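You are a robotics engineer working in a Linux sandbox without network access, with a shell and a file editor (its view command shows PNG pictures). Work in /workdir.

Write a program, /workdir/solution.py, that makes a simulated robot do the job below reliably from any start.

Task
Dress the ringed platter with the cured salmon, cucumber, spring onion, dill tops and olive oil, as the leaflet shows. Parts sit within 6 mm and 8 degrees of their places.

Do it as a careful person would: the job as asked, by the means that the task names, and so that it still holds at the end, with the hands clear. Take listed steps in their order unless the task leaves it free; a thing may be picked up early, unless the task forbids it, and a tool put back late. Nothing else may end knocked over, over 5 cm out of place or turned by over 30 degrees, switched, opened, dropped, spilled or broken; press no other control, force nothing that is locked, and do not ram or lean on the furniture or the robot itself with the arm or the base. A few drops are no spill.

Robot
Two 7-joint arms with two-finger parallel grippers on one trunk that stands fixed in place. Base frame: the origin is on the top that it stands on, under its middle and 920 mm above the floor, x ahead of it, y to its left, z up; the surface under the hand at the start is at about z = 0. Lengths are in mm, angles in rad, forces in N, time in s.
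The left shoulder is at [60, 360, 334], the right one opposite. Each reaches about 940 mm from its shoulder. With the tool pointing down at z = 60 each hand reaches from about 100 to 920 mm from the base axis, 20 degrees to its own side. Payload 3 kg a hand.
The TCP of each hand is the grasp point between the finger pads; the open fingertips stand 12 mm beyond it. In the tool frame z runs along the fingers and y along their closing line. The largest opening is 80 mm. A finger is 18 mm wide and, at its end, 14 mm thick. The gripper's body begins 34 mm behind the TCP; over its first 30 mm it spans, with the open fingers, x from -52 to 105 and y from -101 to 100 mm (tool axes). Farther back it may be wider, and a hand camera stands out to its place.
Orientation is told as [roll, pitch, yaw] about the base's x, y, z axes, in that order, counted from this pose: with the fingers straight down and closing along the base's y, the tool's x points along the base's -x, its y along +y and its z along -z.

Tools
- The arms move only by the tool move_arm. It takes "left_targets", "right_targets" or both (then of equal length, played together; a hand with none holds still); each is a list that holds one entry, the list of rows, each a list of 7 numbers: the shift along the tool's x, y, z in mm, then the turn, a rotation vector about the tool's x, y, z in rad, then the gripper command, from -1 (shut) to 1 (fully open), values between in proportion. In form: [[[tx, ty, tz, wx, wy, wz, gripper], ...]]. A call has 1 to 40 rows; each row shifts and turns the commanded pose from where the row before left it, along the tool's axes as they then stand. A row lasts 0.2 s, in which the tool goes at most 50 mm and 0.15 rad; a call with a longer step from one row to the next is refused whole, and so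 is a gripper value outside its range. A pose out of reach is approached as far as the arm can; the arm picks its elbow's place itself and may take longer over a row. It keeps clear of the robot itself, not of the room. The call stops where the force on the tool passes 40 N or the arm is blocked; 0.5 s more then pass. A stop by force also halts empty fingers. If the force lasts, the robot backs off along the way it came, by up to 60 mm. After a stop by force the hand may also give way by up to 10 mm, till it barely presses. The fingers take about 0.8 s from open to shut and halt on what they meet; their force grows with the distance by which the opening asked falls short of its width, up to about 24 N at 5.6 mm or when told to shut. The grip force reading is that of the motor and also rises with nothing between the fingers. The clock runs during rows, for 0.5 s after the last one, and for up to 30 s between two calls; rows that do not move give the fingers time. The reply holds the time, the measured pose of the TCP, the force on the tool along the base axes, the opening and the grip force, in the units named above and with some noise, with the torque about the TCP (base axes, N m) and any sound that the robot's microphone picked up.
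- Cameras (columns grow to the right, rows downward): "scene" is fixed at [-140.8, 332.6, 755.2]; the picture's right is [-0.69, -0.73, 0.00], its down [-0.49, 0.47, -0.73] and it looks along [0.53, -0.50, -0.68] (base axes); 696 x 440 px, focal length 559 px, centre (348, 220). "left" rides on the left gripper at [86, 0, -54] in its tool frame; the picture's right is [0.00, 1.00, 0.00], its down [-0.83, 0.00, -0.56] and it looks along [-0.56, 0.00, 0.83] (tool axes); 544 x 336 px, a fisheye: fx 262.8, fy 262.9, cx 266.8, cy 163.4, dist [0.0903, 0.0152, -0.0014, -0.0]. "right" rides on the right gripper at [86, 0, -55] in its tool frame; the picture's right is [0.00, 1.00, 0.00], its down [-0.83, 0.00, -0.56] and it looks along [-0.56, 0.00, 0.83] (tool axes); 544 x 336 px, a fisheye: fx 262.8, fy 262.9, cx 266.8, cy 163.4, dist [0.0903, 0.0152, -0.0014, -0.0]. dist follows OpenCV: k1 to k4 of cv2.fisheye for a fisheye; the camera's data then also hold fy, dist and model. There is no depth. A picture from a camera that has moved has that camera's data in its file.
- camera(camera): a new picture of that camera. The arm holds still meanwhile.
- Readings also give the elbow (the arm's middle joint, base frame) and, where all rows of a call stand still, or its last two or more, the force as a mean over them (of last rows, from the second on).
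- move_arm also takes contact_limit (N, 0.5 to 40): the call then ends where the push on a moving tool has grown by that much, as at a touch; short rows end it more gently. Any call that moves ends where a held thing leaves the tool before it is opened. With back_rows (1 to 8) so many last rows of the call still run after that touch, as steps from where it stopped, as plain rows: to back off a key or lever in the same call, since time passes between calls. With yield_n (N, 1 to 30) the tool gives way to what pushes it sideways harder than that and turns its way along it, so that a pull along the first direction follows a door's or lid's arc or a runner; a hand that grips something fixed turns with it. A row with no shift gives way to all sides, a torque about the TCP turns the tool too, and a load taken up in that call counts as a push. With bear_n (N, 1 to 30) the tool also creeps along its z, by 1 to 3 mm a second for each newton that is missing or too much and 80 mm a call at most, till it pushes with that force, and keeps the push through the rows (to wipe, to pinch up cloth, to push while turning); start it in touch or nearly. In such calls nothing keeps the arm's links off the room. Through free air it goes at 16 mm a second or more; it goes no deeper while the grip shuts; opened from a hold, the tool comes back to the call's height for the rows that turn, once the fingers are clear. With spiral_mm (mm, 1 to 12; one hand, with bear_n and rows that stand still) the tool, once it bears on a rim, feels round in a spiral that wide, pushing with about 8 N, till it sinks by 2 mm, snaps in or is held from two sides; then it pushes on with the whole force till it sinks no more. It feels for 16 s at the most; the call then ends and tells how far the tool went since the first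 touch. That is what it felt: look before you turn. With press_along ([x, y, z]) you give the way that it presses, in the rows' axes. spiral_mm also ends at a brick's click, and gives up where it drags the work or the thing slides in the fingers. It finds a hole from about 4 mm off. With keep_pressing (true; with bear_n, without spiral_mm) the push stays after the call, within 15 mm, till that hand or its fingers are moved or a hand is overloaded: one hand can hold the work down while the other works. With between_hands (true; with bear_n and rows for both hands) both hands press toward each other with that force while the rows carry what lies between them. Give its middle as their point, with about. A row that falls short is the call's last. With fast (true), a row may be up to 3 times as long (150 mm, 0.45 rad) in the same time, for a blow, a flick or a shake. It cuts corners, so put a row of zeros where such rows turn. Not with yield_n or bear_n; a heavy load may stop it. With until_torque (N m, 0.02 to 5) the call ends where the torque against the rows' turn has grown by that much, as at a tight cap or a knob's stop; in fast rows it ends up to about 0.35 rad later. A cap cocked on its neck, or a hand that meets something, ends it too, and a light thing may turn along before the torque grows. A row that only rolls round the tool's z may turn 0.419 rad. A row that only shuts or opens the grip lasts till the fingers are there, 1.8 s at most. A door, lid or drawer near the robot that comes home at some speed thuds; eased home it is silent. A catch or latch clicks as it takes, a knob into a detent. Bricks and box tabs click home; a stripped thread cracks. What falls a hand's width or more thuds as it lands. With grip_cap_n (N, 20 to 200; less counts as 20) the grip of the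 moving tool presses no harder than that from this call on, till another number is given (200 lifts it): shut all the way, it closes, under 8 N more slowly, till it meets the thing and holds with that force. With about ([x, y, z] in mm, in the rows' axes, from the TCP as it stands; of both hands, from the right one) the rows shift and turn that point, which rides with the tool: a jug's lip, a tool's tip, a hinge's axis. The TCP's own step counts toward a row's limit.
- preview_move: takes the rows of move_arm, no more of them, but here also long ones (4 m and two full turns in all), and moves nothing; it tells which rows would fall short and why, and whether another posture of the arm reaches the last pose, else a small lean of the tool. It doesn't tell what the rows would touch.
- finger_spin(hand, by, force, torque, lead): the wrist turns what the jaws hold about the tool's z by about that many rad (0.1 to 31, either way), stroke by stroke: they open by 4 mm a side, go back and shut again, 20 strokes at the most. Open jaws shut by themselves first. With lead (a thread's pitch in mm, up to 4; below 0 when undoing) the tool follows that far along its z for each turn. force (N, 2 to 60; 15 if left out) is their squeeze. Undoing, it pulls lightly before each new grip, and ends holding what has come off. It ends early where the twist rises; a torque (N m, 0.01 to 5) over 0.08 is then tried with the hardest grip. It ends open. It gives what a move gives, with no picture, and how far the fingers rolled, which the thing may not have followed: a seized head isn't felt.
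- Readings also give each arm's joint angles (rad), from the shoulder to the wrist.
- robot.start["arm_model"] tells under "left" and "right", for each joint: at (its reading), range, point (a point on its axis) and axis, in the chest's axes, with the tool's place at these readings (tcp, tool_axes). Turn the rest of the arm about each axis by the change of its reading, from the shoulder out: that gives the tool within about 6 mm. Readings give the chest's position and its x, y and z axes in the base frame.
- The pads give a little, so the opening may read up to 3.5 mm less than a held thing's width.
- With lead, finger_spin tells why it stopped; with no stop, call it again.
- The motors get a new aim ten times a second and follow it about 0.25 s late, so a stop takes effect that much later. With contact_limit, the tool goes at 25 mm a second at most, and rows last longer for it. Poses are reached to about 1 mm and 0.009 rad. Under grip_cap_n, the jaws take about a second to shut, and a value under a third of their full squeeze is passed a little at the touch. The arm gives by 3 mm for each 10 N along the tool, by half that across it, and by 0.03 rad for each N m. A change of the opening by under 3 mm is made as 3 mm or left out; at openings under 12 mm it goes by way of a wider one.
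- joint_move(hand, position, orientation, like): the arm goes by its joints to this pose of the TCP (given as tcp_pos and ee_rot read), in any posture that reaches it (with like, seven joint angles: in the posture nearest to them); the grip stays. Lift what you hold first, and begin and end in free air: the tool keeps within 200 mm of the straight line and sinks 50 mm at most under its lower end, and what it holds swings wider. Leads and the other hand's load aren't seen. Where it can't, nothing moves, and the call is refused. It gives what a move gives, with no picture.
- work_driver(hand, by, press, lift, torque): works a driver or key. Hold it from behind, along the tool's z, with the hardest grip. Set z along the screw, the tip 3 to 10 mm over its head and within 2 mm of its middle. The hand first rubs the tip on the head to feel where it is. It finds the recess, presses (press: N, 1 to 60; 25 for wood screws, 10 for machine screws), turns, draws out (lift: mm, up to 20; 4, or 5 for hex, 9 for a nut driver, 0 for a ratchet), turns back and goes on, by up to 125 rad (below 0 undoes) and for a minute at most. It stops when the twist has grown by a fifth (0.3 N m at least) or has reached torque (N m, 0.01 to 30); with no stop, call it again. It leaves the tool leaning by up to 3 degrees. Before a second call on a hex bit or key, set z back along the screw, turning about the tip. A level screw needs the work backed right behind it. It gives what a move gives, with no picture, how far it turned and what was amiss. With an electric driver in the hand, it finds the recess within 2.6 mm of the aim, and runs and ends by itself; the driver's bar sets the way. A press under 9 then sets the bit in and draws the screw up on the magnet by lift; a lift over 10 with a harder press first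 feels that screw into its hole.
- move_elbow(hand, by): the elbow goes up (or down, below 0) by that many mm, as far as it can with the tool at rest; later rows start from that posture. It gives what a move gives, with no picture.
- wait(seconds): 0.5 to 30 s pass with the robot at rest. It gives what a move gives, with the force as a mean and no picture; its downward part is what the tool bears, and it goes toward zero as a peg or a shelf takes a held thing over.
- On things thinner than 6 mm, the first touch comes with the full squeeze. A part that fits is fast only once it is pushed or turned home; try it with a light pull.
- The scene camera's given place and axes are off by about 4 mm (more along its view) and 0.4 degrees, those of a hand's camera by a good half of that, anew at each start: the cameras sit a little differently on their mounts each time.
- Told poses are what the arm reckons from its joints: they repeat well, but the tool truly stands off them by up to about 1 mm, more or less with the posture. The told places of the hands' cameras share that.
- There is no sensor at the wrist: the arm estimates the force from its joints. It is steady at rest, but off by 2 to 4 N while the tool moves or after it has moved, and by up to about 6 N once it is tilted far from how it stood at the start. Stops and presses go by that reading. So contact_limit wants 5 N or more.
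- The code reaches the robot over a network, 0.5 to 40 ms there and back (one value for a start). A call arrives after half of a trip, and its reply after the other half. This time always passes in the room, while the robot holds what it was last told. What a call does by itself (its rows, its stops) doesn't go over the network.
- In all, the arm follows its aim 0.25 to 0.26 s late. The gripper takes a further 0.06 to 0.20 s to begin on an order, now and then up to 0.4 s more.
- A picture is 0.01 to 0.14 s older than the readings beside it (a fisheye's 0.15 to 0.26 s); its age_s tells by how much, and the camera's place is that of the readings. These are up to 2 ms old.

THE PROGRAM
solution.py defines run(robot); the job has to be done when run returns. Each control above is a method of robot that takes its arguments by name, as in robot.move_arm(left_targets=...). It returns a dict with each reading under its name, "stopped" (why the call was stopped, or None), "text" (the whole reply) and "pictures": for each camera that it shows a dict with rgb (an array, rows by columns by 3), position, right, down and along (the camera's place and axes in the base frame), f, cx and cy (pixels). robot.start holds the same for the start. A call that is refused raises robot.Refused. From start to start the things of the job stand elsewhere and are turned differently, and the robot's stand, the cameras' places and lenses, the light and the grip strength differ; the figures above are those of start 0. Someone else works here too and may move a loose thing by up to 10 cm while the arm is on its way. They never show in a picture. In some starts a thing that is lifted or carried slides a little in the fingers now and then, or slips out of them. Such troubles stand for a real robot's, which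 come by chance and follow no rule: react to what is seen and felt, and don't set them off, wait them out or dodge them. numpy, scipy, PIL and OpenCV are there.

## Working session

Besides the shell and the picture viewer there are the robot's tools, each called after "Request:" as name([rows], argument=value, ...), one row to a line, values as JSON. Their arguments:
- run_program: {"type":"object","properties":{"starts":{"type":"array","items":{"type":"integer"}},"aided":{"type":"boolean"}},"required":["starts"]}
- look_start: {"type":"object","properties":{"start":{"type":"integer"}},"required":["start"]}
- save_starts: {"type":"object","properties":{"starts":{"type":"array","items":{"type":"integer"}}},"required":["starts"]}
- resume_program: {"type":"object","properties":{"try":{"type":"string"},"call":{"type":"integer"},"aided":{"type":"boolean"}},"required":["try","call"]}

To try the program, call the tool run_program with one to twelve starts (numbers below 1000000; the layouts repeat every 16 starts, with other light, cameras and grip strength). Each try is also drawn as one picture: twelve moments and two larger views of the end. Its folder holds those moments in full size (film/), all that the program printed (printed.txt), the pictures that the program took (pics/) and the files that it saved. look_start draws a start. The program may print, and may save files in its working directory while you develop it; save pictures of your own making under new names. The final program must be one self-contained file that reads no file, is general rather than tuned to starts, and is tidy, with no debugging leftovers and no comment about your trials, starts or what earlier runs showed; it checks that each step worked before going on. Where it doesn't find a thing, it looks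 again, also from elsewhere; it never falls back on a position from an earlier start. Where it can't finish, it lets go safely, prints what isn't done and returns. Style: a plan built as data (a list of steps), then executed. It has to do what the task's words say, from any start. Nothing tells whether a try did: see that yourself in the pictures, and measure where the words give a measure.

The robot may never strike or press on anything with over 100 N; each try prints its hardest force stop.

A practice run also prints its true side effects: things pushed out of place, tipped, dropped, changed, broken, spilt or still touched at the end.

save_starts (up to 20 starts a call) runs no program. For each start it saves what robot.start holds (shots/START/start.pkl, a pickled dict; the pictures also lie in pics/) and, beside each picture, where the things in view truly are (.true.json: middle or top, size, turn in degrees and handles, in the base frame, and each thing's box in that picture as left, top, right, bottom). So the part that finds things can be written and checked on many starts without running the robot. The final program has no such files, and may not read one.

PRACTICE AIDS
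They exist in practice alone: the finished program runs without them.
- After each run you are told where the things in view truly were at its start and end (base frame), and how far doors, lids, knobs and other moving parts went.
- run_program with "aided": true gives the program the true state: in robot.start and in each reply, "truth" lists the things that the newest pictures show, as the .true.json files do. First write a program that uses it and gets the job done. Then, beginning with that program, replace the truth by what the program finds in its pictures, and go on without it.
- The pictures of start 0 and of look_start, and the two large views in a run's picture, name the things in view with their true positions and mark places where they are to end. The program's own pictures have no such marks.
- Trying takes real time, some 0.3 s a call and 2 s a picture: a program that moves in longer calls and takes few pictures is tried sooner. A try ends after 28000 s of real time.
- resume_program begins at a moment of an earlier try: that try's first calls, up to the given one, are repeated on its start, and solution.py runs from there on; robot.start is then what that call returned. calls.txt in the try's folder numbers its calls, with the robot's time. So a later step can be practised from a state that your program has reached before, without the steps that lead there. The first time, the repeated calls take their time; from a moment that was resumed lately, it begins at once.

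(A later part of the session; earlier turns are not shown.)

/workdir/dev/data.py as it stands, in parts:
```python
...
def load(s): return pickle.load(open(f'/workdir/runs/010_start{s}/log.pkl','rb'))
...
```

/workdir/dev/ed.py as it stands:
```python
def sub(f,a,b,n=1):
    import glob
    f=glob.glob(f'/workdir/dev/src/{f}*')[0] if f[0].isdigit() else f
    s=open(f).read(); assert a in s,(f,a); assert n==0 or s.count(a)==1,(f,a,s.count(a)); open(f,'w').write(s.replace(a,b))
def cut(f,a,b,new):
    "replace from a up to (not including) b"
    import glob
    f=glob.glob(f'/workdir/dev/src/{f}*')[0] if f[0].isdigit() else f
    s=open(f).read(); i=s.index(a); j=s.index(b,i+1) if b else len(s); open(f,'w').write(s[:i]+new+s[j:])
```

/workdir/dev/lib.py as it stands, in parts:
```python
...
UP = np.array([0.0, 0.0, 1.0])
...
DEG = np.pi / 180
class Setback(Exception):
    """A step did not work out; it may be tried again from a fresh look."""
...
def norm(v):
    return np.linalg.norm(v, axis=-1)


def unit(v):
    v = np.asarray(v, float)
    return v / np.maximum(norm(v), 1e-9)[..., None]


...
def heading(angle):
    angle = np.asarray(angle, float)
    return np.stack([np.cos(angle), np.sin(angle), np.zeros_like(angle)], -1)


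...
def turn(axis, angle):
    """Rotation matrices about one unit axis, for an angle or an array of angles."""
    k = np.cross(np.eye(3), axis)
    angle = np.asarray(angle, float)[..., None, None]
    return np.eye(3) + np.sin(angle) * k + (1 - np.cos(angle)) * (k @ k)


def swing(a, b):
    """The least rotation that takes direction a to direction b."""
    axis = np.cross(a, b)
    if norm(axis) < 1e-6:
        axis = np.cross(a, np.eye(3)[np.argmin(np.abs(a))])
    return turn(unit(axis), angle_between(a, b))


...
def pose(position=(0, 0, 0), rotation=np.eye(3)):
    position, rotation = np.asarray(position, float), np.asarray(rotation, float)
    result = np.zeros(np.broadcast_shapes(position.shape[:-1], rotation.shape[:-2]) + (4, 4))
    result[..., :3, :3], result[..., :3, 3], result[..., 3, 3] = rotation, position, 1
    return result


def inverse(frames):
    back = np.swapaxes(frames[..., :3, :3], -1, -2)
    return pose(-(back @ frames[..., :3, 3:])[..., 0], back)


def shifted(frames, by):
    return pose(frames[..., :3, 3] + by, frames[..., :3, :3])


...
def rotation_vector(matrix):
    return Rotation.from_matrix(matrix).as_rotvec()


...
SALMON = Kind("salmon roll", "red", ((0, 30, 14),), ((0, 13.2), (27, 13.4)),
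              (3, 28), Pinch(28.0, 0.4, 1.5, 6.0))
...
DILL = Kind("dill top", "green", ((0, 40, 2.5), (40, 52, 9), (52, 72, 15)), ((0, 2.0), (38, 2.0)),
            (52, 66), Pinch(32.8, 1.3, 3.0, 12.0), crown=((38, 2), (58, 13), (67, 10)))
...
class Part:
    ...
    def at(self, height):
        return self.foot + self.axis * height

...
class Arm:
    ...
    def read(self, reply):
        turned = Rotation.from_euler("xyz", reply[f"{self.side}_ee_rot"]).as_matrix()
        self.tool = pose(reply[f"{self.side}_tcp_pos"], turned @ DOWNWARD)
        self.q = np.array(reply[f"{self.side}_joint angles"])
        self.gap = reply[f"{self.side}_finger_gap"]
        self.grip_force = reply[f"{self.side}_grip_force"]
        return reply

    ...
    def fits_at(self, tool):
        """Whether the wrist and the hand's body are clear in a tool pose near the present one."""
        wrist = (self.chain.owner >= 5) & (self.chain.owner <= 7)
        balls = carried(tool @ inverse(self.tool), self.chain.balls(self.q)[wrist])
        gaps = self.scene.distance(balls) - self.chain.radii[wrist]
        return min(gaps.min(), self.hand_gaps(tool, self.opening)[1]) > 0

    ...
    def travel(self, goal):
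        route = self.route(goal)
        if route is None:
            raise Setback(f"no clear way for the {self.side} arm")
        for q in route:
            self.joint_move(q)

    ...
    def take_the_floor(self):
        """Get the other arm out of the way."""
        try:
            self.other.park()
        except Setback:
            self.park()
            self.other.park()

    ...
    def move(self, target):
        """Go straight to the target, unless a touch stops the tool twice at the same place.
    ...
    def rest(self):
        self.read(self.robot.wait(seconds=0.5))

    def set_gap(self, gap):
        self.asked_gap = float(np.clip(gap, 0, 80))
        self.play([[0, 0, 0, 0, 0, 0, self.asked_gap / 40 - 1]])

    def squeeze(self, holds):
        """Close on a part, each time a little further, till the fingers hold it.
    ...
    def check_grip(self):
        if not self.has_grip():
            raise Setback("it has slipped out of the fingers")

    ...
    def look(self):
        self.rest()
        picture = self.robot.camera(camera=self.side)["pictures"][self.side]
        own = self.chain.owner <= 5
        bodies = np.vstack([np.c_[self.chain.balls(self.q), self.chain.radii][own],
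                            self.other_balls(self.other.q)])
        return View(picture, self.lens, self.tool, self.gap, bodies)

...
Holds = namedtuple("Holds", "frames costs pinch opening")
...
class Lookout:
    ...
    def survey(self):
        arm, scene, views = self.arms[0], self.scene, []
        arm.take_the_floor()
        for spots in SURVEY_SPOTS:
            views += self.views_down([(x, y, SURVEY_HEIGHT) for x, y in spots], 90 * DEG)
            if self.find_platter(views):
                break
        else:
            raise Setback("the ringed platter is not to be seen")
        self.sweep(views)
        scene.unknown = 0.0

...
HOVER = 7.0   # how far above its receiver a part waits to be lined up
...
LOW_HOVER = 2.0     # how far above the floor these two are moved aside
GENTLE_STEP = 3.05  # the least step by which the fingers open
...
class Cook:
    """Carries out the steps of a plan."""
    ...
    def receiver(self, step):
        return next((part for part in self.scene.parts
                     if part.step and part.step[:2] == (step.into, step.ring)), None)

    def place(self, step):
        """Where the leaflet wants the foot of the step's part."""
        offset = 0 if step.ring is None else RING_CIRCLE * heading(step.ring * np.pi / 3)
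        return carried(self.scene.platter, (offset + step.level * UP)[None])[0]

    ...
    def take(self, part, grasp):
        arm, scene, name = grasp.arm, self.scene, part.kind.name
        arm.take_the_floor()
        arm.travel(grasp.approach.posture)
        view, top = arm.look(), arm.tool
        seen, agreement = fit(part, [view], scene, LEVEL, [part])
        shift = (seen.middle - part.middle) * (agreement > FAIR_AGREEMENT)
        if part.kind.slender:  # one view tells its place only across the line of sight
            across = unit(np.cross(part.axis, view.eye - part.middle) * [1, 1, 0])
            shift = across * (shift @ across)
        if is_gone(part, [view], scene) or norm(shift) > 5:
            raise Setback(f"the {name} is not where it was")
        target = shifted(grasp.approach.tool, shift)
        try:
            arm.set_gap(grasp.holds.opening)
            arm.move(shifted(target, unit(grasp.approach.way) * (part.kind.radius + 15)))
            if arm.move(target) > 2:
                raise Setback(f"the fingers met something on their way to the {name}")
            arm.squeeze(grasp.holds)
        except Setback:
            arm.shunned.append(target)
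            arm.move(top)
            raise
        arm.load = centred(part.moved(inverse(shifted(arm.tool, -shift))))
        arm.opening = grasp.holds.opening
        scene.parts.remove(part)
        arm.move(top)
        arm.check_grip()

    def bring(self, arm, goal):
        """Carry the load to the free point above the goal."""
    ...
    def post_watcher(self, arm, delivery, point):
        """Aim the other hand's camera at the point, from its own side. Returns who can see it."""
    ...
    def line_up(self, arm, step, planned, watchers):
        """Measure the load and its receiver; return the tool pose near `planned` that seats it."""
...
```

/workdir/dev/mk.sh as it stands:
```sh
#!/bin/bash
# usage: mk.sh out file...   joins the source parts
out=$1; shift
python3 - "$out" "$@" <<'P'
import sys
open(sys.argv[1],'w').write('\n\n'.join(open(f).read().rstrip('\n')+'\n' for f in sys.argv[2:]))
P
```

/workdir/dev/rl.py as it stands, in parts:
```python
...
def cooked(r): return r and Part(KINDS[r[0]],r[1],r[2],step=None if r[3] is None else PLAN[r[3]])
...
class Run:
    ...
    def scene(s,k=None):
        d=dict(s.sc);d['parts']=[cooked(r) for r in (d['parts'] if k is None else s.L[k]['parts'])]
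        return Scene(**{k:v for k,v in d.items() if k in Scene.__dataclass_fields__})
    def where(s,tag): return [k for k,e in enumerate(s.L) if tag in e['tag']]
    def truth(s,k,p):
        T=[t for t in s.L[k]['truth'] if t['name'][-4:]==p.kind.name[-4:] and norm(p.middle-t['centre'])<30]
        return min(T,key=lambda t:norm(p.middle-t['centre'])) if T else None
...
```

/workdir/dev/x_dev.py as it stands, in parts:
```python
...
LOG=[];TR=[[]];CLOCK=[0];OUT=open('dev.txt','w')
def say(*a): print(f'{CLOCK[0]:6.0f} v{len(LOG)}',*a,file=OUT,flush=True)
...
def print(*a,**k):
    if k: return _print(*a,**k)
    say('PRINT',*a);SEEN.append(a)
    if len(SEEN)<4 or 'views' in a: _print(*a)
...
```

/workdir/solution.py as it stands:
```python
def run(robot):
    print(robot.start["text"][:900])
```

```bash
cd /workdir/dev; export OMP_NUM_THREADS=1; grep -A12 "v26 PRINT" ../runs/037_start1[01]0/dev.txt | grep -E "inspect|STOP" | cut -c1-140; grep -B3 "v26 move short" ../runs/037_start100/dev.txt | cut -c1-150; cat > /tmp/e.py <<'E'
from ed import *
sub('85','''        arm.take_the_floor()
        arm.travel(grasp.approach.posture)
''','''        arm.take_the_floor()
        arm.shunned.append(grasp.approach.tool)  # unless it works out
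        arm.travel(grasp.approach.posture)
''')
sub('85','''            arm.shunned.append(target)
''','')
sub('85','''        arm.move(top)
        arm.check_grip()
''','''        arm.move(top)
        arm.check_grip()
        arm.shunned.pop()
''')
E
PYTHONPATH=. python3 /tmp/e.py
cat > x_exp.py <<'E'
# ---- experiment: each dill is set in several ways
VARIANTS=dict(A=(20,0,1.5,1,0),B=(20,0,1.5,0,0),C=(20,0,3.2,1,0),D=(50,0,1.5,1,0),E=(20,0,0,1,0),G=(30,-1,1.5,1,1.0),H=(30,-1.5,1.5,1,0),I=(-10,0,1.5,1,0))
def EXTRA(env):
    robot,C=env['robot'],env['C'];rnd=np.random.default_rng(int(time.time()*1000)%100000);V=[None]
    def tr(name,p): return min((t for t in TR[0] if name in t['name']),key=lambda t:norm((t['centre']-p)[:2]))
    def set_off(s,arm,step,c):
        if step.kind is SALMON: return so(s,arm,step,c)
        foot=s.seat(step).foot;side=turn(UP,V[0][0]*DEG)@arm.load.moved(c).belly;V[1:]=[side]
        return pose(foot+3.3*side,turn(unit(np.cross(UP,side)),V[0][1]*DEG))@pose(-foot)@c
    so=Cook.set_off;Cook.set_off=set_off
    def insert(s,arm,step,planned,watchers):
        height=(s.seat(step).depth+HOVER)*UP
        for _ in range(4):
            target=s.line_up(arm,step,planned,watchers);change=inverse(planned)@target
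            if norm(change[:3,3])>15 or norm(rotation_vector(change[:3,:3]))>14*DEG or not arm.fits_at(target): raise Setback('it has shifted in the fingers')
            correction=norm((shifted(target,height)-arm.tool)[:3,3]);arm.move(shifted(target,height))
            if correction<2.5: break
        if arm.move(shifted(target,LOW_HOVER*UP))>2.5: raise Setback('short')
        target=s.set_off(arm,step,target);arm.move(shifted(target,LOW_HOVER*UP));arm.move(shifted(target,-V[0][2]*UP))
        if V[0][4]: arm.move(shifted(target,V[0][4]*V[1]-V[0][2]*UP))
        arm.check_grip()
    def deliver(s,arm,step):
        if step.kind is not DILL: return d0(s,arm,step)
        seat=s.seat(step);delivery=s.bring(arm,seat);watchers=s.post_watcher(arm,delivery,seat.foot+(seat.depth+10)*UP)
        load0=arm.load;home=s.place(step)+1.5*s.scene.platter[:3,0];rec=s.receiver(step)
        names=list(rnd.permutation(list(VARIANTS))) if s.attempts[step]<3 else ['A']
        for n in names:
            V[0]=VARIANTS[n]
            try: insert(s,arm,step,delivery.tool,watchers)
            except Setback: arm.move(shifted(delivery.tool,delivery.way));raise
            p=arm.load.moved(arm.tool);b=unit(p.belly*[1,1,0]);F=np.array([b,np.cross(UP,b)]);low=arm.tool;grip=f'{arm.gap:.0f}/{arm.grip_force:.0f}';k=len(LOG)
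            def state():
                for w in watchers: w.look()
                return tr('dill',p.middle),tr('salmon',p.middle)
            def show(d,m): return f"T{d['tilt']} {F@(np.array(d['centre'])-m['centre'])} z{d['centre'][2]:.0f} y{d['yaw']:.0f}"
            s0=tr('salmon',p.middle);d1,s1=state()
            while V[0][3] and arm.asked_gap<arm.opening-2*GENTLE_STEP: arm.set_gap(arm.asked_gap+GENTLE_STEP);arm.rest()
            arm.set_gap(arm.opening);d2,s2=state()
            arm.move(shifted(low,delivery.way));d3,s3=state()
            say('TRIAL',n,k,len(watchers),arm.side[0],grip,'push %.1f'%(V[1]@(np.array(s1['centre'])-s0['centre'])),show(d1,s1),'->',show(d2,s2),'->',show(d3,s3))
            if n==names[-1] or d3['tilt']>15: break
            moved=(np.array(d3['centre'])-d1['centre'])*[1,1,0];way=unit(moved+0.8*V[1]);axis=unit(UP+d3['tilt']*DEG*way)
            stem=np.array(d3['centre'])+2.9*heading((d3['yaw']+180)*DEG)
            rot=swing(delivery.tool[:3,:3]@load0.axis,axis)@delivery.tool[:3,:3];again=pose(stem-rot@load0.at(36),rot)
            if not arm.fits_at(again): again=low
            arm.move(again)
            try: arm.squeeze(Holds(None,None,DILL.pinch,arm.opening))
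            except Setback: arm.move(shifted(low,delivery.way));break
            arm.load=Part(DILL,stem-36*axis,axis,b).moved(inverse(arm.tool))
            back=(home-s3['centre'])*[1,1,0];up=pose(stem-16*axis,swing(axis,UP))@pose(16*axis-stem)@arm.tool
            drag=(home-(stem-16*axis))*[1,1,0]+1.7*unit(back)
            arm.move(shifted(up,2*UP));arm.move(shifted(up,2*UP+drag));arm.move(shifted(up,(seat.depth+HOVER)*UP+drag-1.7*unit(back)))
            watchers[-1].look();rec.foot=np.r_[tr('salmon',p.middle)['centre'][:2],rec.foot[2]]
        arm.load=None;p.step=step;s.scene.parts.append(p);arm.set_gap(80)
    d0=Cook.deliver;Cook.deliver=deliver
E
./mk.sh lib.py src/*.py; ./mk.sh ../solution.py src/*.py x_dev.py x_exp.py; python3 -c "
import ast;ast.parse(open('../solution.py').read())"; python3 - <<'E'
import sys;sys.path.insert(0,'.')
from rl import *
# direction of the truth centre off the axis, against the truth yaw
for n in (96,99,102,109):
  r=Run(f'037_start{n}')
  for k in r.where('insert'):
    e=r.L[k];a=e['arms'][e['side']]
    if a['load'] and 'dill' in a['load'][0] and 'line_up' not in e['tag']:
        g=cooked(a['load']).moved(a['tool']);t=r.truth(k,g);print((np.array(t['centre'])-g.middle)@turn(UP,t['yaw']*DEG),end=' ')
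E
```

```text
../runs/037_start100/dev.txt-   154 v29 GONE dish [ 459.4 -323.5   13.5] t0 inspect
../runs/037_start100/dev.txt-   154 v29 inspect None None n 16
../runs/037_start100/dev.txt-   165 v32 inspect dish [ 480.5 -377.    13.5] t0  n 16
../runs/037_start110/dev.txt-   197 v29 GONE dish [ 511.2 -130.4   13.5] t0 inspect
../runs/037_start110/dev.txt-   197 v29 inspect None None n 15
../runs/037_start110/dev.txt-   208 v32 inspect dish [ 505.1 -209.9   13.5] t0 | err [ 0.1  0.1 -0.5] T0 n 15
   133 v26  fit take moved [-0.3  0.6 -0. ] 0 deg a0.67 dish [ 459.1 -322.8   13.5] t0 
   138 v26   STOP move_arm row 6 (right hand): the force on the tool changed by as much as 
   139 v26   STOP move_arm row 2 (right hand): the force on the tool changed by as much as 
   139 v26 move short [-0.  -0.1 17.3] F 0.3
[ 1.5 -3.3 -0.8] [ 1.5 -1.8 -1.1] [ 1.9 -2.2 -0.2] [ 1.7 -2.5 -0.4] [ 2.  -1.9  0.5] [ 2.4 -3.1 -0.2] [ 1.1 -2.7  0.7] [ 0.9 -2.  -0.4] [ 2.  -2.9 -1.6] [ 1.6 -2.7 -1. ] [ 1.4 -2.4 -0.7] [ 1.1 -1.9 -1.8] 
```

```bash
cd /workdir/dev; sed -i "s/+2.9\*heading((d3\['yaw'\]+180)\*DEG)/-turn(UP,d3['yaw']*DEG)@[1.6,-2.45,0]/" x_exp.py; ./mk.sh ../solution.py src/*.py x_dev.py x_exp.py; grep -c "1.6,-2.45" ../solution.py
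```

```text
1
```

Request:
run_program(starts=[99,111,113,117,120,122,98,107,108,102,115,129], aided=true)

```text
start 99: the program ran to its end; ended at 2390 s after 2110 calls; force stops 0; side effects: none; picture: runs/041_start99/film.png
truly, at the start (base frame, mm): ringed platter middle [346.0, -125.0, 7.0], turned -90.0 degrees; cucumber cup middle [424.0, 61.0, 13.0], turned 153.0 degrees; salmon roll middle [481.0, -317.0, 15.0], turned -171.0 degrees; dill top middle [588.0, 167.0, 6.0], turned -166.0 degrees; cucumber ribbon curl middle [432.0, 153.0, 14.0], turned -95.0 degrees; spring onion brush middle [495.0, 138.0, 37.0], turned -90.0 degrees; cucumber cup middle [212.0, 95.0, 21.0], turned -65.0 degrees; salmon roll middle [235.0, -407.0, 23.0], turned 20.0 degrees; dill top middle [359.0, 98.0, 6.0], turned -152.0 degrees; cucumber ribbon curl middle [313.0, 158.0, 19.0], turned -178.0 degrees; spring onion brush middle [495.0, 74.0, 37.0], turned -90.0 degrees; cucumber cup middle [212.0, 31.0, 21.0], turned -40.0 degrees; salmon roll middle [316.0, -367.0, 23.0], turned -130.0 degrees; dill top middle [356.0, 30.0, 6.0], turned -147.0 degrees; cucumber ribbon curl middle [175.0, -90.0, 14.0], turned -85.0 degrees; spring onion brush middle [495.0, 10.0, 37.0], turned -90.0 degrees
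truly, at the end (base frame, mm): ringed platter middle [346.0, -125.0, 7.0], turned -90.0 degrees; cucumber cup middle [416.0, -124.0, 22.0], turned 172.0 degrees; salmon roll middle [312.0, -183.0, 33.0], turned 36.0 degrees; dill top middle [309.0, -185.0, 54.0], turned -150.0 degrees; cucumber ribbon curl middle [381.0, -183.0, 23.0], turned -111.0 degrees; spring onion brush middle [382.0, -183.0, 41.0], turned -115.0 degrees; cucumber cup middle [314.0, -183.0, 22.0], turned 28.0 degrees; salmon roll middle [313.0, -66.0, 33.0], turned -19.0 degrees; dill top middle [313.0, -66.0, 54.0], turned -143.0 degrees; cucumber ribbon curl middle [278.0, -125.0, 23.0], turned 93.0 degrees; spring onion brush middle [278.0, -126.0, 41.0], turned -110.0 degrees; cucumber cup middle [314.0, -66.0, 22.0], turned -31.0 degrees; salmon roll middle [414.0, -124.0, 33.0], turned 107.0 degrees; dill top middle [410.0, -123.0, 54.0], turned -179.0 degrees; cucumber ribbon curl middle [381.0, -66.0, 23.0], turned -139.0 degrees; spring onion brush middle [381.0, -66.0, 41.0], turned -73.0 degrees
the salmon roll on ring 1: the salmon roll is not where it was
413 views 3309 s

start 111: the program ran to its end; ended at 2536 s after 2281 calls; force stops 0; side effects: none; picture: runs/041_start111/film.png
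truly, at the start (base frame, mm): ringed platter middle [350.0, -120.0, 7.0], turned -90.0 degrees; salmon roll middle [489.0, -283.0, 15.0], turned -1.0 degrees; dill top middle [593.0, 116.0, 6.0], turned 75.0 degrees; cucumber ribbon curl middle [280.0, 130.0, 22.0], turned -177.0 degrees; spring onion brush middle [498.0, 138.0, 37.0], turned -89.0 degrees; cucumber cup middle [386.0, 153.0, 13.0], turned 90.0 degrees; salmon roll middle [260.0, -343.0, 23.0], turned -169.0 degrees; dill top middle [397.0, 70.0, 6.0], turned 69.0 degrees; cucumber ribbon curl middle [180.0, -173.0, 14.0], turned 61.0 degrees; spring onion brush middle [499.0, 74.0, 37.0], turned -89.0 degrees; salmon roll middle [444.0, -300.0, 15.0], turned 175.0 degrees; dill top middle [525.0, -221.0, 6.0], turned -118.0 degrees; cucumber ribbon curl middle [312.0, 47.0, 20.0], turned -11.0 degrees; spring onion brush middle [501.0, 10.0, 37.0], turned -89.0 degrees; olive oil dish middle [486.0, -364.0, 14.0], turned -29.0 degrees; garnish block middle [499.0, 90.0, 12.0], turned -89.0 degrees
truly, at the end (base frame, mm): ringed platter middle [350.0, -120.0, 7.0], turned -90.0 degrees; cucumber cup middle [317.0, -179.0, 22.0], turned -125.0 degrees; salmon roll middle [418.0, -120.0, 33.0], turned 13.0 degrees; dill top middle [311.0, -178.0, 54.0], turned -157.0 degrees; cucumber ribbon curl middle [384.0, -179.0, 23.0], turned 141.0 degrees; spring onion brush middle [384.0, -179.0, 41.0], turned -122.0 degrees; cucumber cup middle [418.0, -119.0, 22.0], turned 49.0 degrees; salmon roll middle [317.0, -179.0, 33.0], turned -122.0 degrees; dill top middle [311.0, -63.0, 54.0], turned -141.0 degrees; cucumber ribbon curl middle [282.0, -120.0, 23.0], turned -102.0 degrees; spring onion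 brush middle [282.0, -119.0, 41.0], turned -104.0 degrees; cucumber cup middle [317.0, -62.0, 22.0], turned 63.0 degrees; salmon roll middle [316.0, -62.0, 33.0], turned -162.0 degrees; dill top middle [418.0, -120.0, 54.0], turned -116.0 degrees; cucumber ribbon curl middle [384.0, -61.0, 23.0], turned 53.0 degrees; spring onion brush middle [385.0, -61.0, 41.0], turned -79.0 degrees
408 views 3458 s

start 113: the program ran to its end; ended at 2570 s after 2369 calls; force stops 0; side effects: none; picture: runs/041_start113/film.png
truly, at the start (base frame, mm): ringed platter middle [350.0, -120.0, 7.0], turned -90.0 degrees; cucumber cup middle [175.0, -95.0, 13.0], turned -100.0 degrees; salmon roll middle [248.0, -438.0, 15.0], turned 76.0 degrees; dill top middle [548.0, 189.0, 6.0], turned 168.0 degrees; cucumber ribbon curl middle [273.0, 159.0, 22.0], turned -90.0 degrees; spring onion brush middle [495.0, 138.0, 37.0], turned -90.0 degrees; cucumber cup middle [190.0, 149.0, 21.0], turned -101.0 degrees; salmon roll middle [203.0, -200.0, 15.0], turned -179.0 degrees; dill top middle [393.0, 139.0, 6.0], turned 6.0 degrees; cucumber ribbon curl middle [337.0, 94.0, 14.0], turned -174.0 degrees; spring onion brush middle [495.0, 74.0, 37.0], turned -90.0 degrees; cucumber cup middle [420.0, 41.0, 13.0], turned -56.0 degrees; salmon roll middle [242.0, -323.0, 23.0], turned -83.0 degrees; dill top middle [512.0, -203.0, 6.0], turned -102.0 degrees; cucumber ribbon curl middle [378.0, -281.0, 22.0], turned 80.0 degrees; spring onion brush middle [495.0, 10.0, 37.0], turned -90.0 degrees
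truly, at the end (base frame, mm): ringed platter middle [350.0, -120.0, 7.0], turned -90.0 degrees; cucumber cup middle [317.0, -62.0, 22.0], turned 39.0 degrees; salmon roll middle [318.0, -179.0, 33.0], turned 128.0 degrees; dill top middle [322.0, -183.0, 54.0], turned -6.0 degrees; cucumber ribbon curl middle [383.0, -178.0, 23.0], turned -146.0 degrees; spring onion brush middle [384.0, -177.0, 41.0], turned -118.0 degrees; cucumber cup middle [316.0, -179.0, 22.0], turned -133.0 degrees; salmon roll middle [420.0, -119.0, 33.0], turned -151.0 degrees; dill top middle [316.0, -61.0, 54.0], turned -143.0 degrees; cucumber ribbon curl middle [384.0, -60.0, 23.0], turned -133.0 degrees; spring onion brush middle [282.0, -119.0, 41.0], turned -107.0 degrees; cucumber cup middle [420.0, -119.0, 22.0], turned -57.0 degrees; salmon roll middle [316.0, -62.0, 33.0], turned -18.0 degrees; dill top middle [417.0, -115.0, 54.0], turned 153.0 degrees; cucumber ribbon curl middle [282.0, -119.0, 23.0], turned 108.0 degrees; spring onion brush middle [384.0, -59.0, 41.0], turned -90.0 degrees
the cucumber curl on ring 4: it has slipped out of the fingers
the dill top on ring 1: it has slipped out of the fingers
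442 views 3641 s

start 117: the program ran to its end; ended at 2002 s after 1725 calls; force stops 0; side effects: none; picture: runs/041_start117/film.png
truly, at the start (base frame, mm): ringed platter middle [350.0, -120.0, 7.0], turned -90.0 degrees; cucumber cup middle [363.0, 144.0, 13.0], turned 175.0 degrees; salmon roll middle [179.0, -99.0, 15.0], turned 8.0 degrees; dill top middle [428.0, 150.0, 6.0], turned -105.0 degrees; cucumber ribbon curl middle [409.0, 71.0, 14.0], turned 41.0 degrees; spring onion brush middle [495.0, 138.0, 37.0], turned -90.0 degrees; cucumber cup middle [191.0, 129.0, 21.0], turned 127.0 degrees; salmon roll middle [176.0, -186.0, 15.0], turned -40.0 degrees; dill top middle [591.0, 118.0, 6.0], turned 120.0 degrees; cucumber ribbon curl middle [273.0, 95.0, 22.0], turned -20.0 degrees; spring onion brush middle [495.0, 74.0, 37.0], turned -90.0 degrees; cucumber cup middle [212.0, 31.0, 21.0], turned -40.0 degrees; salmon roll middle [514.0, -208.0, 15.0], turned 169.0 degrees; dill top middle [443.0, -309.0, 6.0], turned -94.0 degrees; cucumber ribbon curl middle [273.0, 31.0, 22.0], turned 50.0 degrees; spring onion brush middle [495.0, 10.0, 37.0], turned -90.0 degrees
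truly, at the end (base frame, mm): ringed platter middle [350.0, -120.0, 7.0], turned -90.0 degrees; cucumber cup middle [317.0, -62.0, 22.0], turned 153.0 degrees; salmon roll middle [316.0, -61.0, 33.0], turned 35.0 degrees; dill top middle [314.0, -63.0, 54.0], turned -141.0 degrees; cucumber ribbon curl middle [384.0, -61.0, 23.0], turned 80.0 degrees; spring onion brush middle [384.0, -180.0, 41.0], turned -119.0 degrees; cucumber cup middle [319.0, -181.0, 22.0], turned 91.0 degrees; salmon roll middle [319.0, -181.0, 33.0], turned -18.0 degrees; dill top middle [332.0, -171.0, 48.0], turned 139.0 degrees; cucumber ribbon curl middle [385.0, -179.0, 23.0], turned -66.0 degrees; spring onion brush middle [282.0, -121.0, 41.0], turned -74.0 degrees; cucumber cup middle [420.0, -118.0, 22.0], turned -84.0 degrees; salmon roll middle [421.0, -120.0, 33.0], turned 176.0 degrees; dill top middle [416.0, -117.0, 54.0], turned -174.0 degrees; cucumber ribbon curl middle [282.0, -121.0, 23.0], turned 41.0 degrees; spring onion brush middle [385.0, -61.0, 41.0], turned -105.0 degrees
348 views 2604 s

start 120: the program ran to its end; ended at 2411 s after 2207 calls; force stops 0; side effects: none; picture: runs/041_start120/film.png
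truly, at the start (base frame, mm): ringed platter middle [350.0, -170.0, 7.0], turned -90.0 degrees; cucumber cup middle [203.0, 76.0, 21.0], turned 11.0 degrees; salmon roll middle [191.0, -461.0, 19.0], turned -120.0 degrees; dill top middle [512.0, -97.0, 6.0], turned 22.0 degrees; cucumber ribbon curl middle [620.0, 89.0, 14.0], turned 120.0 degrees; spring onion brush middle [498.0, 112.0, 37.0], turned -88.0 degrees; cucumber cup middle [425.0, -1.0, 13.0], turned 41.0 degrees; salmon roll middle [510.0, -307.0, 15.0], turned 73.0 degrees; dill top middle [391.0, 90.0, 6.0], turned 115.0 degrees; cucumber ribbon curl middle [304.0, 36.0, 22.0], turned -94.0 degrees; spring onion brush middle [500.0, 48.0, 37.0], turned -88.0 degrees; cucumber cup middle [175.0, -147.0, 13.0], turned -26.0 degrees; salmon roll middle [454.0, -426.0, 15.0], turned 60.0 degrees; dill top middle [501.0, -185.0, 6.0], turned -20.0 degrees; cucumber ribbon curl middle [188.0, -270.0, 14.0], turned -155.0 degrees; spring onion brush middle [503.0, -16.0, 37.0], turned -88.0 degrees
truly, at the end (base frame, mm): ringed platter middle [350.0, -170.0, 7.0], turned -90.0 degrees; cucumber cup middle [317.0, -229.0, 22.0], turned 123.0 degrees; salmon roll middle [315.0, -230.0, 33.0], turned -163.0 degrees; dill top middle [313.0, -113.0, 54.0], turned -146.0 degrees; cucumber ribbon curl middle [384.0, -228.0, 23.0], turned 166.0 degrees; spring onion brush middle [384.0, -228.0, 41.0], turned -117.0 degrees; cucumber cup middle [420.0, -169.0, 22.0], turned 32.0 degrees; salmon roll middle [418.0, -170.0, 33.0], turned 93.0 degrees; dill top middle [310.0, -230.0, 54.0], turned -147.0 degrees; cucumber ribbon curl middle [383.0, -112.0, 23.0], turned -109.0 degrees; spring onion brush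 middle [282.0, -171.0, 41.0], turned 55.0 degrees; cucumber cup middle [318.0, -111.0, 22.0], turned 99.0 degrees; salmon roll middle [317.0, -112.0, 33.0], turned 123.0 degrees; dill top middle [414.0, -168.0, 54.0], turned -178.0 degrees; cucumber ribbon curl middle [283.0, -170.0, 23.0], turned -29.0 degrees; spring onion brush middle [383.0, -113.0, 41.0], turned -99.0 degrees
412 views 3242 s

start 122: the program ran to its end; ended at 2480 s after 2232 calls; force stops 0; side effects: none; picture: runs/041_start122/film.png
truly, at the start (base frame, mm): ringed platter middle [350.0, -120.0, 7.0], turned -90.0 degrees; cucumber cup middle [269.0, 145.0, 21.0], turned 144.0 degrees; salmon roll middle [500.0, -216.0, 15.0], turned -93.0 degrees; dill top middle [624.0, 143.0, 6.0], turned -67.0 degrees; cucumber ribbon curl middle [348.0, 132.0, 14.0], turned 114.0 degrees; spring onion brush middle [506.0, 143.0, 37.0], turned -88.0 degrees; cucumber cup middle [168.0, 8.0, 18.0], turned 116.0 degrees; salmon roll middle [354.0, -317.0, 23.0], turned 173.0 degrees; dill top middle [418.0, 124.0, 6.0], turned 13.0 degrees; cucumber ribbon curl middle [516.0, -99.0, 14.0], turned 142.0 degrees; spring onion brush middle [509.0, 79.0, 37.0], turned -88.0 degrees; cucumber cup middle [186.0, -146.0, 13.0], turned -37.0 degrees; salmon roll middle [490.0, -289.0, 15.0], turned -11.0 degrees; dill top middle [403.0, 64.0, 6.0], turned -83.0 degrees; cucumber ribbon curl middle [271.0, 55.0, 22.0], turned 34.0 degrees; spring onion brush middle [511.0, 15.0, 37.0], turned -88.0 degrees
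truly, at the end (base frame, mm): ringed platter middle [350.0, -120.0, 7.0], turned -90.0 degrees; cucumber cup middle [317.0, -178.0, 22.0], turned 92.0 degrees; salmon roll middle [418.0, -121.0, 33.0], turned -69.0 degrees; dill top middle [312.0, -179.0, 54.0], turned -148.0 degrees; cucumber ribbon curl middle [384.0, -179.0, 23.0], turned 61.0 degrees; spring onion brush middle [385.0, -180.0, 41.0], turned -110.0 degrees; cucumber cup middle [316.0, -60.0, 22.0], turned 115.0 degrees; salmon roll middle [314.0, -60.0, 33.0], turned -156.0 degrees; dill top middle [314.0, -58.0, 54.0], turned -136.0 degrees; cucumber ribbon curl middle [384.0, -62.0, 23.0], turned 176.0 degrees; spring onion brush middle [282.0, -120.0, 41.0], turned -98.0 degrees; cucumber cup middle [419.0, -119.0, 22.0], turned 75.0 degrees; salmon roll middle [317.0, -179.0, 33.0], turned 5.0 degrees; dill top middle [413.0, -118.0, 54.0], turned -174.0 degrees; cucumber ribbon curl middle [282.0, -119.0, 23.0], turned -40.0 degrees; spring onion brush middle [384.0, -62.0, 41.0], turned -107.0 degrees
the olive oil dish on the middle ring: the olive oil dish is not where it was
421 views 3395 s

start 98: the program ran to its end; ended at 2632 s after 2351 calls; force stops 0; side effects: bites dill0 broken; picture: runs/041_start98/film.png
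truly, at the start (base frame, mm): ringed platter middle [350.0, -70.0, 7.0], turned -90.0 degrees; cucumber cup middle [212.0, 209.0, 21.0], turned -90.0 degrees; salmon roll middle [175.0, -121.0, 15.0], turned 57.0 degrees; dill top middle [621.0, 189.0, 6.0], turned -107.0 degrees; cucumber ribbon curl middle [189.0, -42.0, 14.0], turned 118.0 degrees; spring onion brush middle [477.0, 207.0, 37.0], turned -88.0 degrees; cucumber cup middle [380.0, 193.0, 13.0], turned -138.0 degrees; salmon roll middle [413.0, -228.0, 14.0], turned -81.0 degrees; dill top middle [504.0, -18.0, 6.0], turned 155.0 degrees; cucumber ribbon curl middle [273.0, 145.0, 22.0], turned -20.0 degrees; spring onion brush middle [479.0, 143.0, 37.0], turned -88.0 degrees; cucumber cup middle [212.0, 81.0, 21.0], turned -40.0 degrees; salmon roll middle [495.0, -94.0, 15.0], turned 44.0 degrees; dill top middle [504.0, -151.0, 6.0], turned -12.0 degrees; cucumber ribbon curl middle [273.0, 81.0, 22.0], turned 50.0 degrees; spring onion brush middle [481.0, 79.0, 37.0], turned -88.0 degrees
truly, at the end (base frame, mm): ringed platter middle [350.0, -70.0, 7.0], turned -90.0 degrees; cucumber cup middle [316.0, -11.0, 22.0], turned -118.0 degrees; salmon roll middle [316.0, -13.0, 33.0], turned 83.0 degrees; dill top middle [309.0, -130.0, 52.0], turned -150.0 degrees; cucumber ribbon curl middle [281.0, -70.0, 23.0], turned 138.0 degrees; spring onion brush middle [384.0, -129.0, 41.0], turned -113.0 degrees; cucumber cup middle [315.0, -129.0, 22.0], turned -124.0 degrees; salmon roll middle [315.0, -131.0, 33.0], turned 162.0 degrees; dill top middle [413.0, -70.0, 53.0], turned -139.0 degrees; cucumber ribbon curl middle [384.0, -128.0, 23.0], turned -44.0 degrees; spring onion brush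 middle [281.0, -70.0, 41.0], turned -125.0 degrees; cucumber cup middle [421.0, -69.0, 22.0], turned -85.0 degrees; salmon roll middle [419.0, -69.0, 33.0], turned 59.0 degrees; dill top middle [311.0, -14.0, 54.0], turned -137.0 degrees; cucumber ribbon curl middle [384.0, -10.0, 23.0], turned 43.0 degrees; spring onion brush middle [385.0, -11.0, 41.0], turned -78.0 degrees
the cucumber cup on ring 3: the cucumber cup is not where it was
the dill top on ring 5: no clear way for the left arm
444 views 3452 s

start 107: the program ran to its end; ended at 2870 s after 2600 calls; force stops 0; side effects: none; picture: runs/041_start107/film.png
truly, at the start (base frame, mm): ringed platter middle [350.0, -220.0, 7.0], turned -90.0 degrees; cucumber cup middle [196.0, 31.0, 21.0], turned -169.0 degrees; salmon roll middle [350.0, -542.0, 14.0], turned 3.0 degrees; dill top middle [573.0, 15.0, 6.0], turned 115.0 degrees; cucumber ribbon curl middle [353.0, 33.0, 14.0], turned -81.0 degrees; spring onion brush middle [495.0, 38.0, 37.0], turned -90.0 degrees; cucumber cup middle [276.0, 9.0, 21.0], turned 78.0 degrees; salmon roll middle [171.0, -457.0, 15.0], turned 14.0 degrees; dill top middle [440.0, -62.0, 6.0], turned 118.0 degrees; cucumber ribbon curl middle [200.0, -157.0, 14.0], turned 91.0 degrees; spring onion brush middle [495.0, -26.0, 37.0], turned -90.0 degrees; cucumber cup middle [362.0, -41.0, 13.0], turned 128.0 degrees; salmon roll middle [462.0, -452.0, 15.0], turned -171.0 degrees; dill top middle [423.0, 42.0, 6.0], turned 20.0 degrees; cucumber ribbon curl middle [273.0, -69.0, 22.0], turned 50.0 degrees; spring onion brush middle [495.0, -90.0, 37.0], turned -90.0 degrees
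truly, at the end (base frame, mm): ringed platter middle [350.0, -220.0, 7.0], turned -90.0 degrees; cucumber cup middle [313.0, -277.0, 22.0], turned -120.0 degrees; salmon roll middle [311.0, -277.0, 33.0], turned 123.0 degrees; dill top middle [312.0, -278.0, 54.0], turned -93.0 degrees; cucumber ribbon curl middle [384.0, -279.0, 23.0], turned -150.0 degrees; spring onion brush middle [384.0, -279.0, 41.0], turned -95.0 degrees; cucumber cup middle [317.0, -162.0, 22.0], turned 86.0 degrees; salmon roll middle [316.0, -163.0, 33.0], turned 49.0 degrees; dill top middle [419.0, -220.0, 54.0], turned -114.0 degrees; cucumber ribbon curl middle [281.0, -221.0, 23.0], turned 129.0 degrees; spring onion brush middle [282.0, -220.0, 41.0], turned 89.0 degrees; cucumber cup middle [419.0, -220.0, 22.0], turned 106.0 degrees; salmon roll middle [419.0, -221.0, 33.0], turned -152.0 degrees; dill top middle [313.0, -165.0, 54.0], turned -148.0 degrees; cucumber ribbon curl middle [384.0, -161.0, 23.0], turned 4.0 degrees; spring onion brush middle [385.0, -162.0, 41.0], turned -90.0 degrees
the olive oil dish on the middle ring: the fingers found nothing to hold
the dill top on ring 5: it has shifted in the fingers
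440 views 3729 s

start 108: the program ran to its end; ended at 2603 s after 2402 calls; force stops 0; side effects: bites roll1 broken; picture: runs/041_start108/film.png
truly, at the start (base frame, mm): ringed platter middle [350.0, -120.0, 7.0], turned -90.0 degrees; cucumber cup middle [200.0, 109.0, 21.0], turned -49.0 degrees; salmon roll middle [507.0, -298.0, 15.0], turned 121.0 degrees; dill top middle [516.0, 168.0, 6.0], turned 99.0 degrees; cucumber ribbon curl middle [380.0, 63.0, 14.0], turned -10.0 degrees; spring onion brush middle [462.0, 175.0, 37.0], turned -93.0 degrees; cucumber cup middle [173.0, -143.0, 13.0], turned -145.0 degrees; salmon roll middle [171.0, -268.0, 15.0], turned -4.0 degrees; dill top middle [516.0, -126.0, 6.0], turned 144.0 degrees; cucumber ribbon curl middle [299.0, 79.0, 22.0], turned 3.0 degrees; spring onion brush middle [458.0, 111.0, 37.0], turned -93.0 degrees; cucumber cup middle [287.0, 150.0, 21.0], turned 56.0 degrees; salmon roll middle [412.0, -271.0, 23.0], turned 45.0 degrees; dill top middle [384.0, 148.0, 6.0], turned -38.0 degrees; cucumber ribbon curl middle [189.0, -61.0, 14.0], turned 24.0 degrees; spring onion brush middle [455.0, 47.0, 37.0], turned -93.0 degrees
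truly, at the end (base frame, mm): ringed platter middle [350.0, -120.0, 7.0], turned -90.0 degrees; cucumber cup middle [318.0, -60.0, 22.0], turned -65.0 degrees; salmon roll middle [318.0, -62.0, 33.0], turned 144.0 degrees; dill top middle [310.0, -179.0, 54.0], turned -160.0 degrees; cucumber ribbon curl middle [385.0, -61.0, 23.0], turned 29.0 degrees; spring onion brush middle [384.0, -178.0, 41.0], turned -87.0 degrees; cucumber cup middle [420.0, -119.0, 22.0], turned -33.0 degrees; salmon roll middle [315.0, -179.0, 33.0], turned 71.0 degrees; dill top middle [415.0, -123.0, 54.0], turned -112.0 degrees; cucumber ribbon curl middle [384.0, -178.0, 23.0], turned -58.0 degrees; spring onion brush middle [282.0, -121.0, 41.0], turned -96.0 degrees; cucumber cup middle [317.0, -178.0, 22.0], turned 13.0 degrees; salmon roll middle [419.0, -119.0, 33.0], turned 63.0 degrees; dill top middle [318.0, -61.0, 54.0], turned -140.0 degrees; cucumber ribbon curl middle [281.0, -119.0, 23.0], turned -6.0 degrees; spring onion brush middle [386.0, -61.0, 41.0], turned -109.0 degrees
the salmon roll on ring 3: the fingers met something on their way to the salmon roll
412 views 3579 s

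start 102: the program ran to its end; ended at 2821 s after 2423 calls; force stops 0; side effects: none; picture: runs/041_start102/film.png
truly, at the start (base frame, mm): ringed platter middle [350.0, -320.0, 7.0], turned -90.0 degrees; cucumber cup middle [193.0, -296.0, 13.0], turned -80.0 degrees; salmon roll middle [304.0, -565.0, 23.0], turned 128.0 degrees; dill top middle [425.0, -144.0, 6.0], turned -48.0 degrees; cucumber ribbon curl middle [357.0, -138.0, 14.0], turned -79.0 degrees; spring onion brush middle [509.0, -48.0, 37.0], turned -89.0 degrees; cucumber cup middle [173.0, -83.0, 19.0], turned 103.0 degrees; salmon roll middle [186.0, -406.0, 15.0], turned -117.0 degrees; dill top middle [433.0, -51.0, 6.0], turned 95.0 degrees; cucumber ribbon curl middle [342.0, -58.0, 14.0], turned 106.0 degrees; spring onion brush middle [510.0, -112.0, 37.0], turned -89.0 degrees; cucumber cup middle [174.0, -162.0, 20.0], turned -74.0 degrees; salmon roll middle [495.0, -596.0, 15.0], turned -75.0 degrees; dill top middle [527.0, -269.0, 6.0], turned 154.0 degrees; cucumber ribbon curl middle [273.0, -169.0, 22.0], turned 50.0 degrees; spring onion brush middle [511.0, -176.0, 37.0], turned -89.0 degrees
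truly, at the end (base frame, mm): ringed platter middle [350.0, -320.0, 7.0], turned -90.0 degrees; cucumber cup middle [318.0, -378.0, 22.0], turned -117.0 degrees; salmon roll middle [316.0, -261.0, 33.0], turned 13.0 degrees; dill top middle [338.0, -276.0, 32.0], turned 111.0 degrees; cucumber ribbon curl middle [385.0, -262.0, 23.0], turned -84.0 degrees; spring onion brush middle [383.0, -379.0, 41.0], turned -132.0 degrees; cucumber cup middle [315.0, -259.0, 22.0], turned 89.0 degrees; salmon roll middle [419.0, -320.0, 33.0], turned -70.0 degrees; dill top middle [314.0, -266.0, 54.0], turned -79.0 degrees; cucumber ribbon curl middle [383.0, -379.0, 23.0], turned 71.0 degrees; spring onion brush middle [283.0, -321.0, 41.0], turned -109.0 degrees; cucumber cup middle [418.0, -319.0, 22.0], turned -65.0 degrees; salmon roll middle [320.0, -378.0, 33.0], turned 127.0 degrees; dill top middle [419.0, -323.0, 54.0], turned -105.0 degrees; cucumber ribbon curl middle [282.0, -321.0, 23.0], turned 67.0 degrees; spring onion brush middle [385.0, -261.0, 41.0], turned -103.0 degrees
the cucumber cup on ring 1: the right arm refused a move: it found no way there; nothing moved
the cucumber cup on ring 5: the right arm refused a move: it found no way there; nothing moved
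the cucumber curl on ring 2: it has slipped out of the fingers
479 views 3736 s

start 115: the program ran to its end; ended at 3563 s after 2787 calls; force stops 0; side effects: none; picture: runs/041_start115/film.png
truly, at the start (base frame, mm): ringed platter middle [346.0, -125.0, 7.0], turned -90.0 degrees; cucumber cup middle [424.0, 61.0, 13.0], turned 153.0 degrees; salmon roll middle [481.0, -317.0, 15.0], turned -171.0 degrees; dill top middle [588.0, 167.0, 6.0], turned -166.0 degrees; cucumber ribbon curl middle [432.0, 153.0, 14.0], turned -95.0 degrees; spring onion brush middle [495.0, 138.0, 37.0], turned -90.0 degrees; cucumber cup middle [212.0, 95.0, 21.0], turned -65.0 degrees; salmon roll middle [235.0, -407.0, 23.0], turned 20.0 degrees; dill top middle [359.0, 98.0, 6.0], turned -152.0 degrees; cucumber ribbon curl middle [313.0, 158.0, 19.0], turned -178.0 degrees; spring onion brush middle [495.0, 74.0, 37.0], turned -90.0 degrees; cucumber cup middle [212.0, 31.0, 21.0], turned -40.0 degrees; salmon roll middle [316.0, -367.0, 23.0], turned -130.0 degrees; dill top middle [356.0, 30.0, 6.0], turned -147.0 degrees; cucumber ribbon curl middle [175.0, -90.0, 14.0], turned -85.0 degrees; spring onion brush middle [495.0, 10.0, 37.0], turned -90.0 degrees
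truly, at the end (base frame, mm): ringed platter middle [346.0, -125.0, 7.0], turned -90.0 degrees; cucumber cup middle [416.0, -125.0, 22.0], turned 174.0 degrees; salmon roll middle [415.0, -124.0, 33.0], turned -156.0 degrees; dill top middle [314.0, -184.0, 54.0], turned 26.0 degrees; cucumber ribbon curl middle [381.0, -66.0, 23.0], turned -48.0 degrees; spring onion brush middle [495.0, 138.0, 37.0], turned -90.0 degrees; cucumber cup middle [310.0, -185.0, 22.0], turned 71.0 degrees; salmon roll middle [309.0, -183.0, 33.0], turned 134.0 degrees; dill top middle [309.0, -68.0, 54.0], turned -136.0 degrees; cucumber ribbon curl middle [277.0, -124.0, 23.0], turned 46.0 degrees; spring onion brush middle [277.0, -124.0, 41.0], turned -61.0 degrees; cucumber cup middle [314.0, -65.0, 22.0], turned -35.0 degrees; salmon roll middle [313.0, -66.0, 33.0], turned -83.0 degrees; dill top middle [411.0, -120.0, 54.0], turned 174.0 degrees; cucumber ribbon curl middle [125.0, -15.0, 14.0], turned -81.0 degrees; spring onion brush middle [380.0, -66.0, 41.0], turned -99.0 degrees
the cucumber curl on ring 2: the cucumber curl is not where it was
the cucumber curl on ring 6: no hand can take the cucumber curl where it is
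the cucumber curl on ring 6: no hand can take the cucumber curl where it is
527 views 5119 s

start 129: the program ran to its end; ended at 2235 s after 1788 calls; force stops 0; side effects: none; picture: runs/041_start129/film.png
truly, at the start (base frame, mm): ringed platter middle [350.0, -120.0, 7.0], turned -90.0 degrees; cucumber cup middle [175.0, -95.0, 13.0], turned -100.0 degrees; salmon roll middle [248.0, -438.0, 15.0], turned 76.0 degrees; dill top middle [548.0, 189.0, 6.0], turned 168.0 degrees; cucumber ribbon curl middle [273.0, 159.0, 22.0], turned -90.0 degrees; spring onion brush middle [495.0, 138.0, 37.0], turned -90.0 degrees; cucumber cup middle [190.0, 149.0, 21.0], turned -101.0 degrees; salmon roll middle [203.0, -200.0, 15.0], turned -179.0 degrees; dill top middle [393.0, 139.0, 6.0], turned 6.0 degrees; cucumber ribbon curl middle [337.0, 94.0, 14.0], turned -174.0 degrees; spring onion brush middle [495.0, 74.0, 37.0], turned -90.0 degrees; cucumber cup middle [420.0, 41.0, 13.0], turned -56.0 degrees; salmon roll middle [242.0, -323.0, 23.0], turned -83.0 degrees; dill top middle [512.0, -203.0, 6.0], turned -102.0 degrees; cucumber ribbon curl middle [378.0, -281.0, 22.0], turned 80.0 degrees; spring onion brush middle [495.0, 10.0, 37.0], turned -90.0 degrees
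truly, at the end (base frame, mm): ringed platter middle [350.0, -120.0, 7.0], turned -90.0 degrees; cucumber cup middle [319.0, -62.0, 22.0], turned -169.0 degrees; salmon roll middle [318.0, -177.0, 33.0], turned -145.0 degrees; dill top middle [312.0, -175.0, 53.0], turned -169.0 degrees; cucumber ribbon curl middle [282.0, -121.0, 23.0], turned -170.0 degrees; spring onion brush middle [385.0, -178.0, 41.0], turned -109.0 degrees; cucumber cup middle [319.0, -179.0, 22.0], turned -134.0 degrees; salmon roll middle [421.0, -121.0, 33.0], turned -157.0 degrees; dill top middle [312.0, -64.0, 53.0], turned -139.0 degrees; cucumber ribbon curl middle [384.0, -179.0, 23.0], turned -164.0 degrees; spring onion brush middle [282.0, -121.0, 41.0], turned -101.0 degrees; cucumber cup middle [421.0, -120.0, 22.0], turned -65.0 degrees; salmon roll middle [318.0, -63.0, 33.0], turned -24.0 degrees; dill top middle [417.0, -123.0, 54.0], turned -140.0 degrees; cucumber ribbon curl middle [383.0, -63.0, 23.0], turned 130.0 degrees; spring onion brush middle [384.0, -62.0, 41.0], turned -93.0 degrees
the olive oil dish on the middle ring: it has slipped out of the fingers
the cucumber curl on ring 2: the cucumber curl is not where it was
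the dill top on ring 1: short
302 views 3061 s
```

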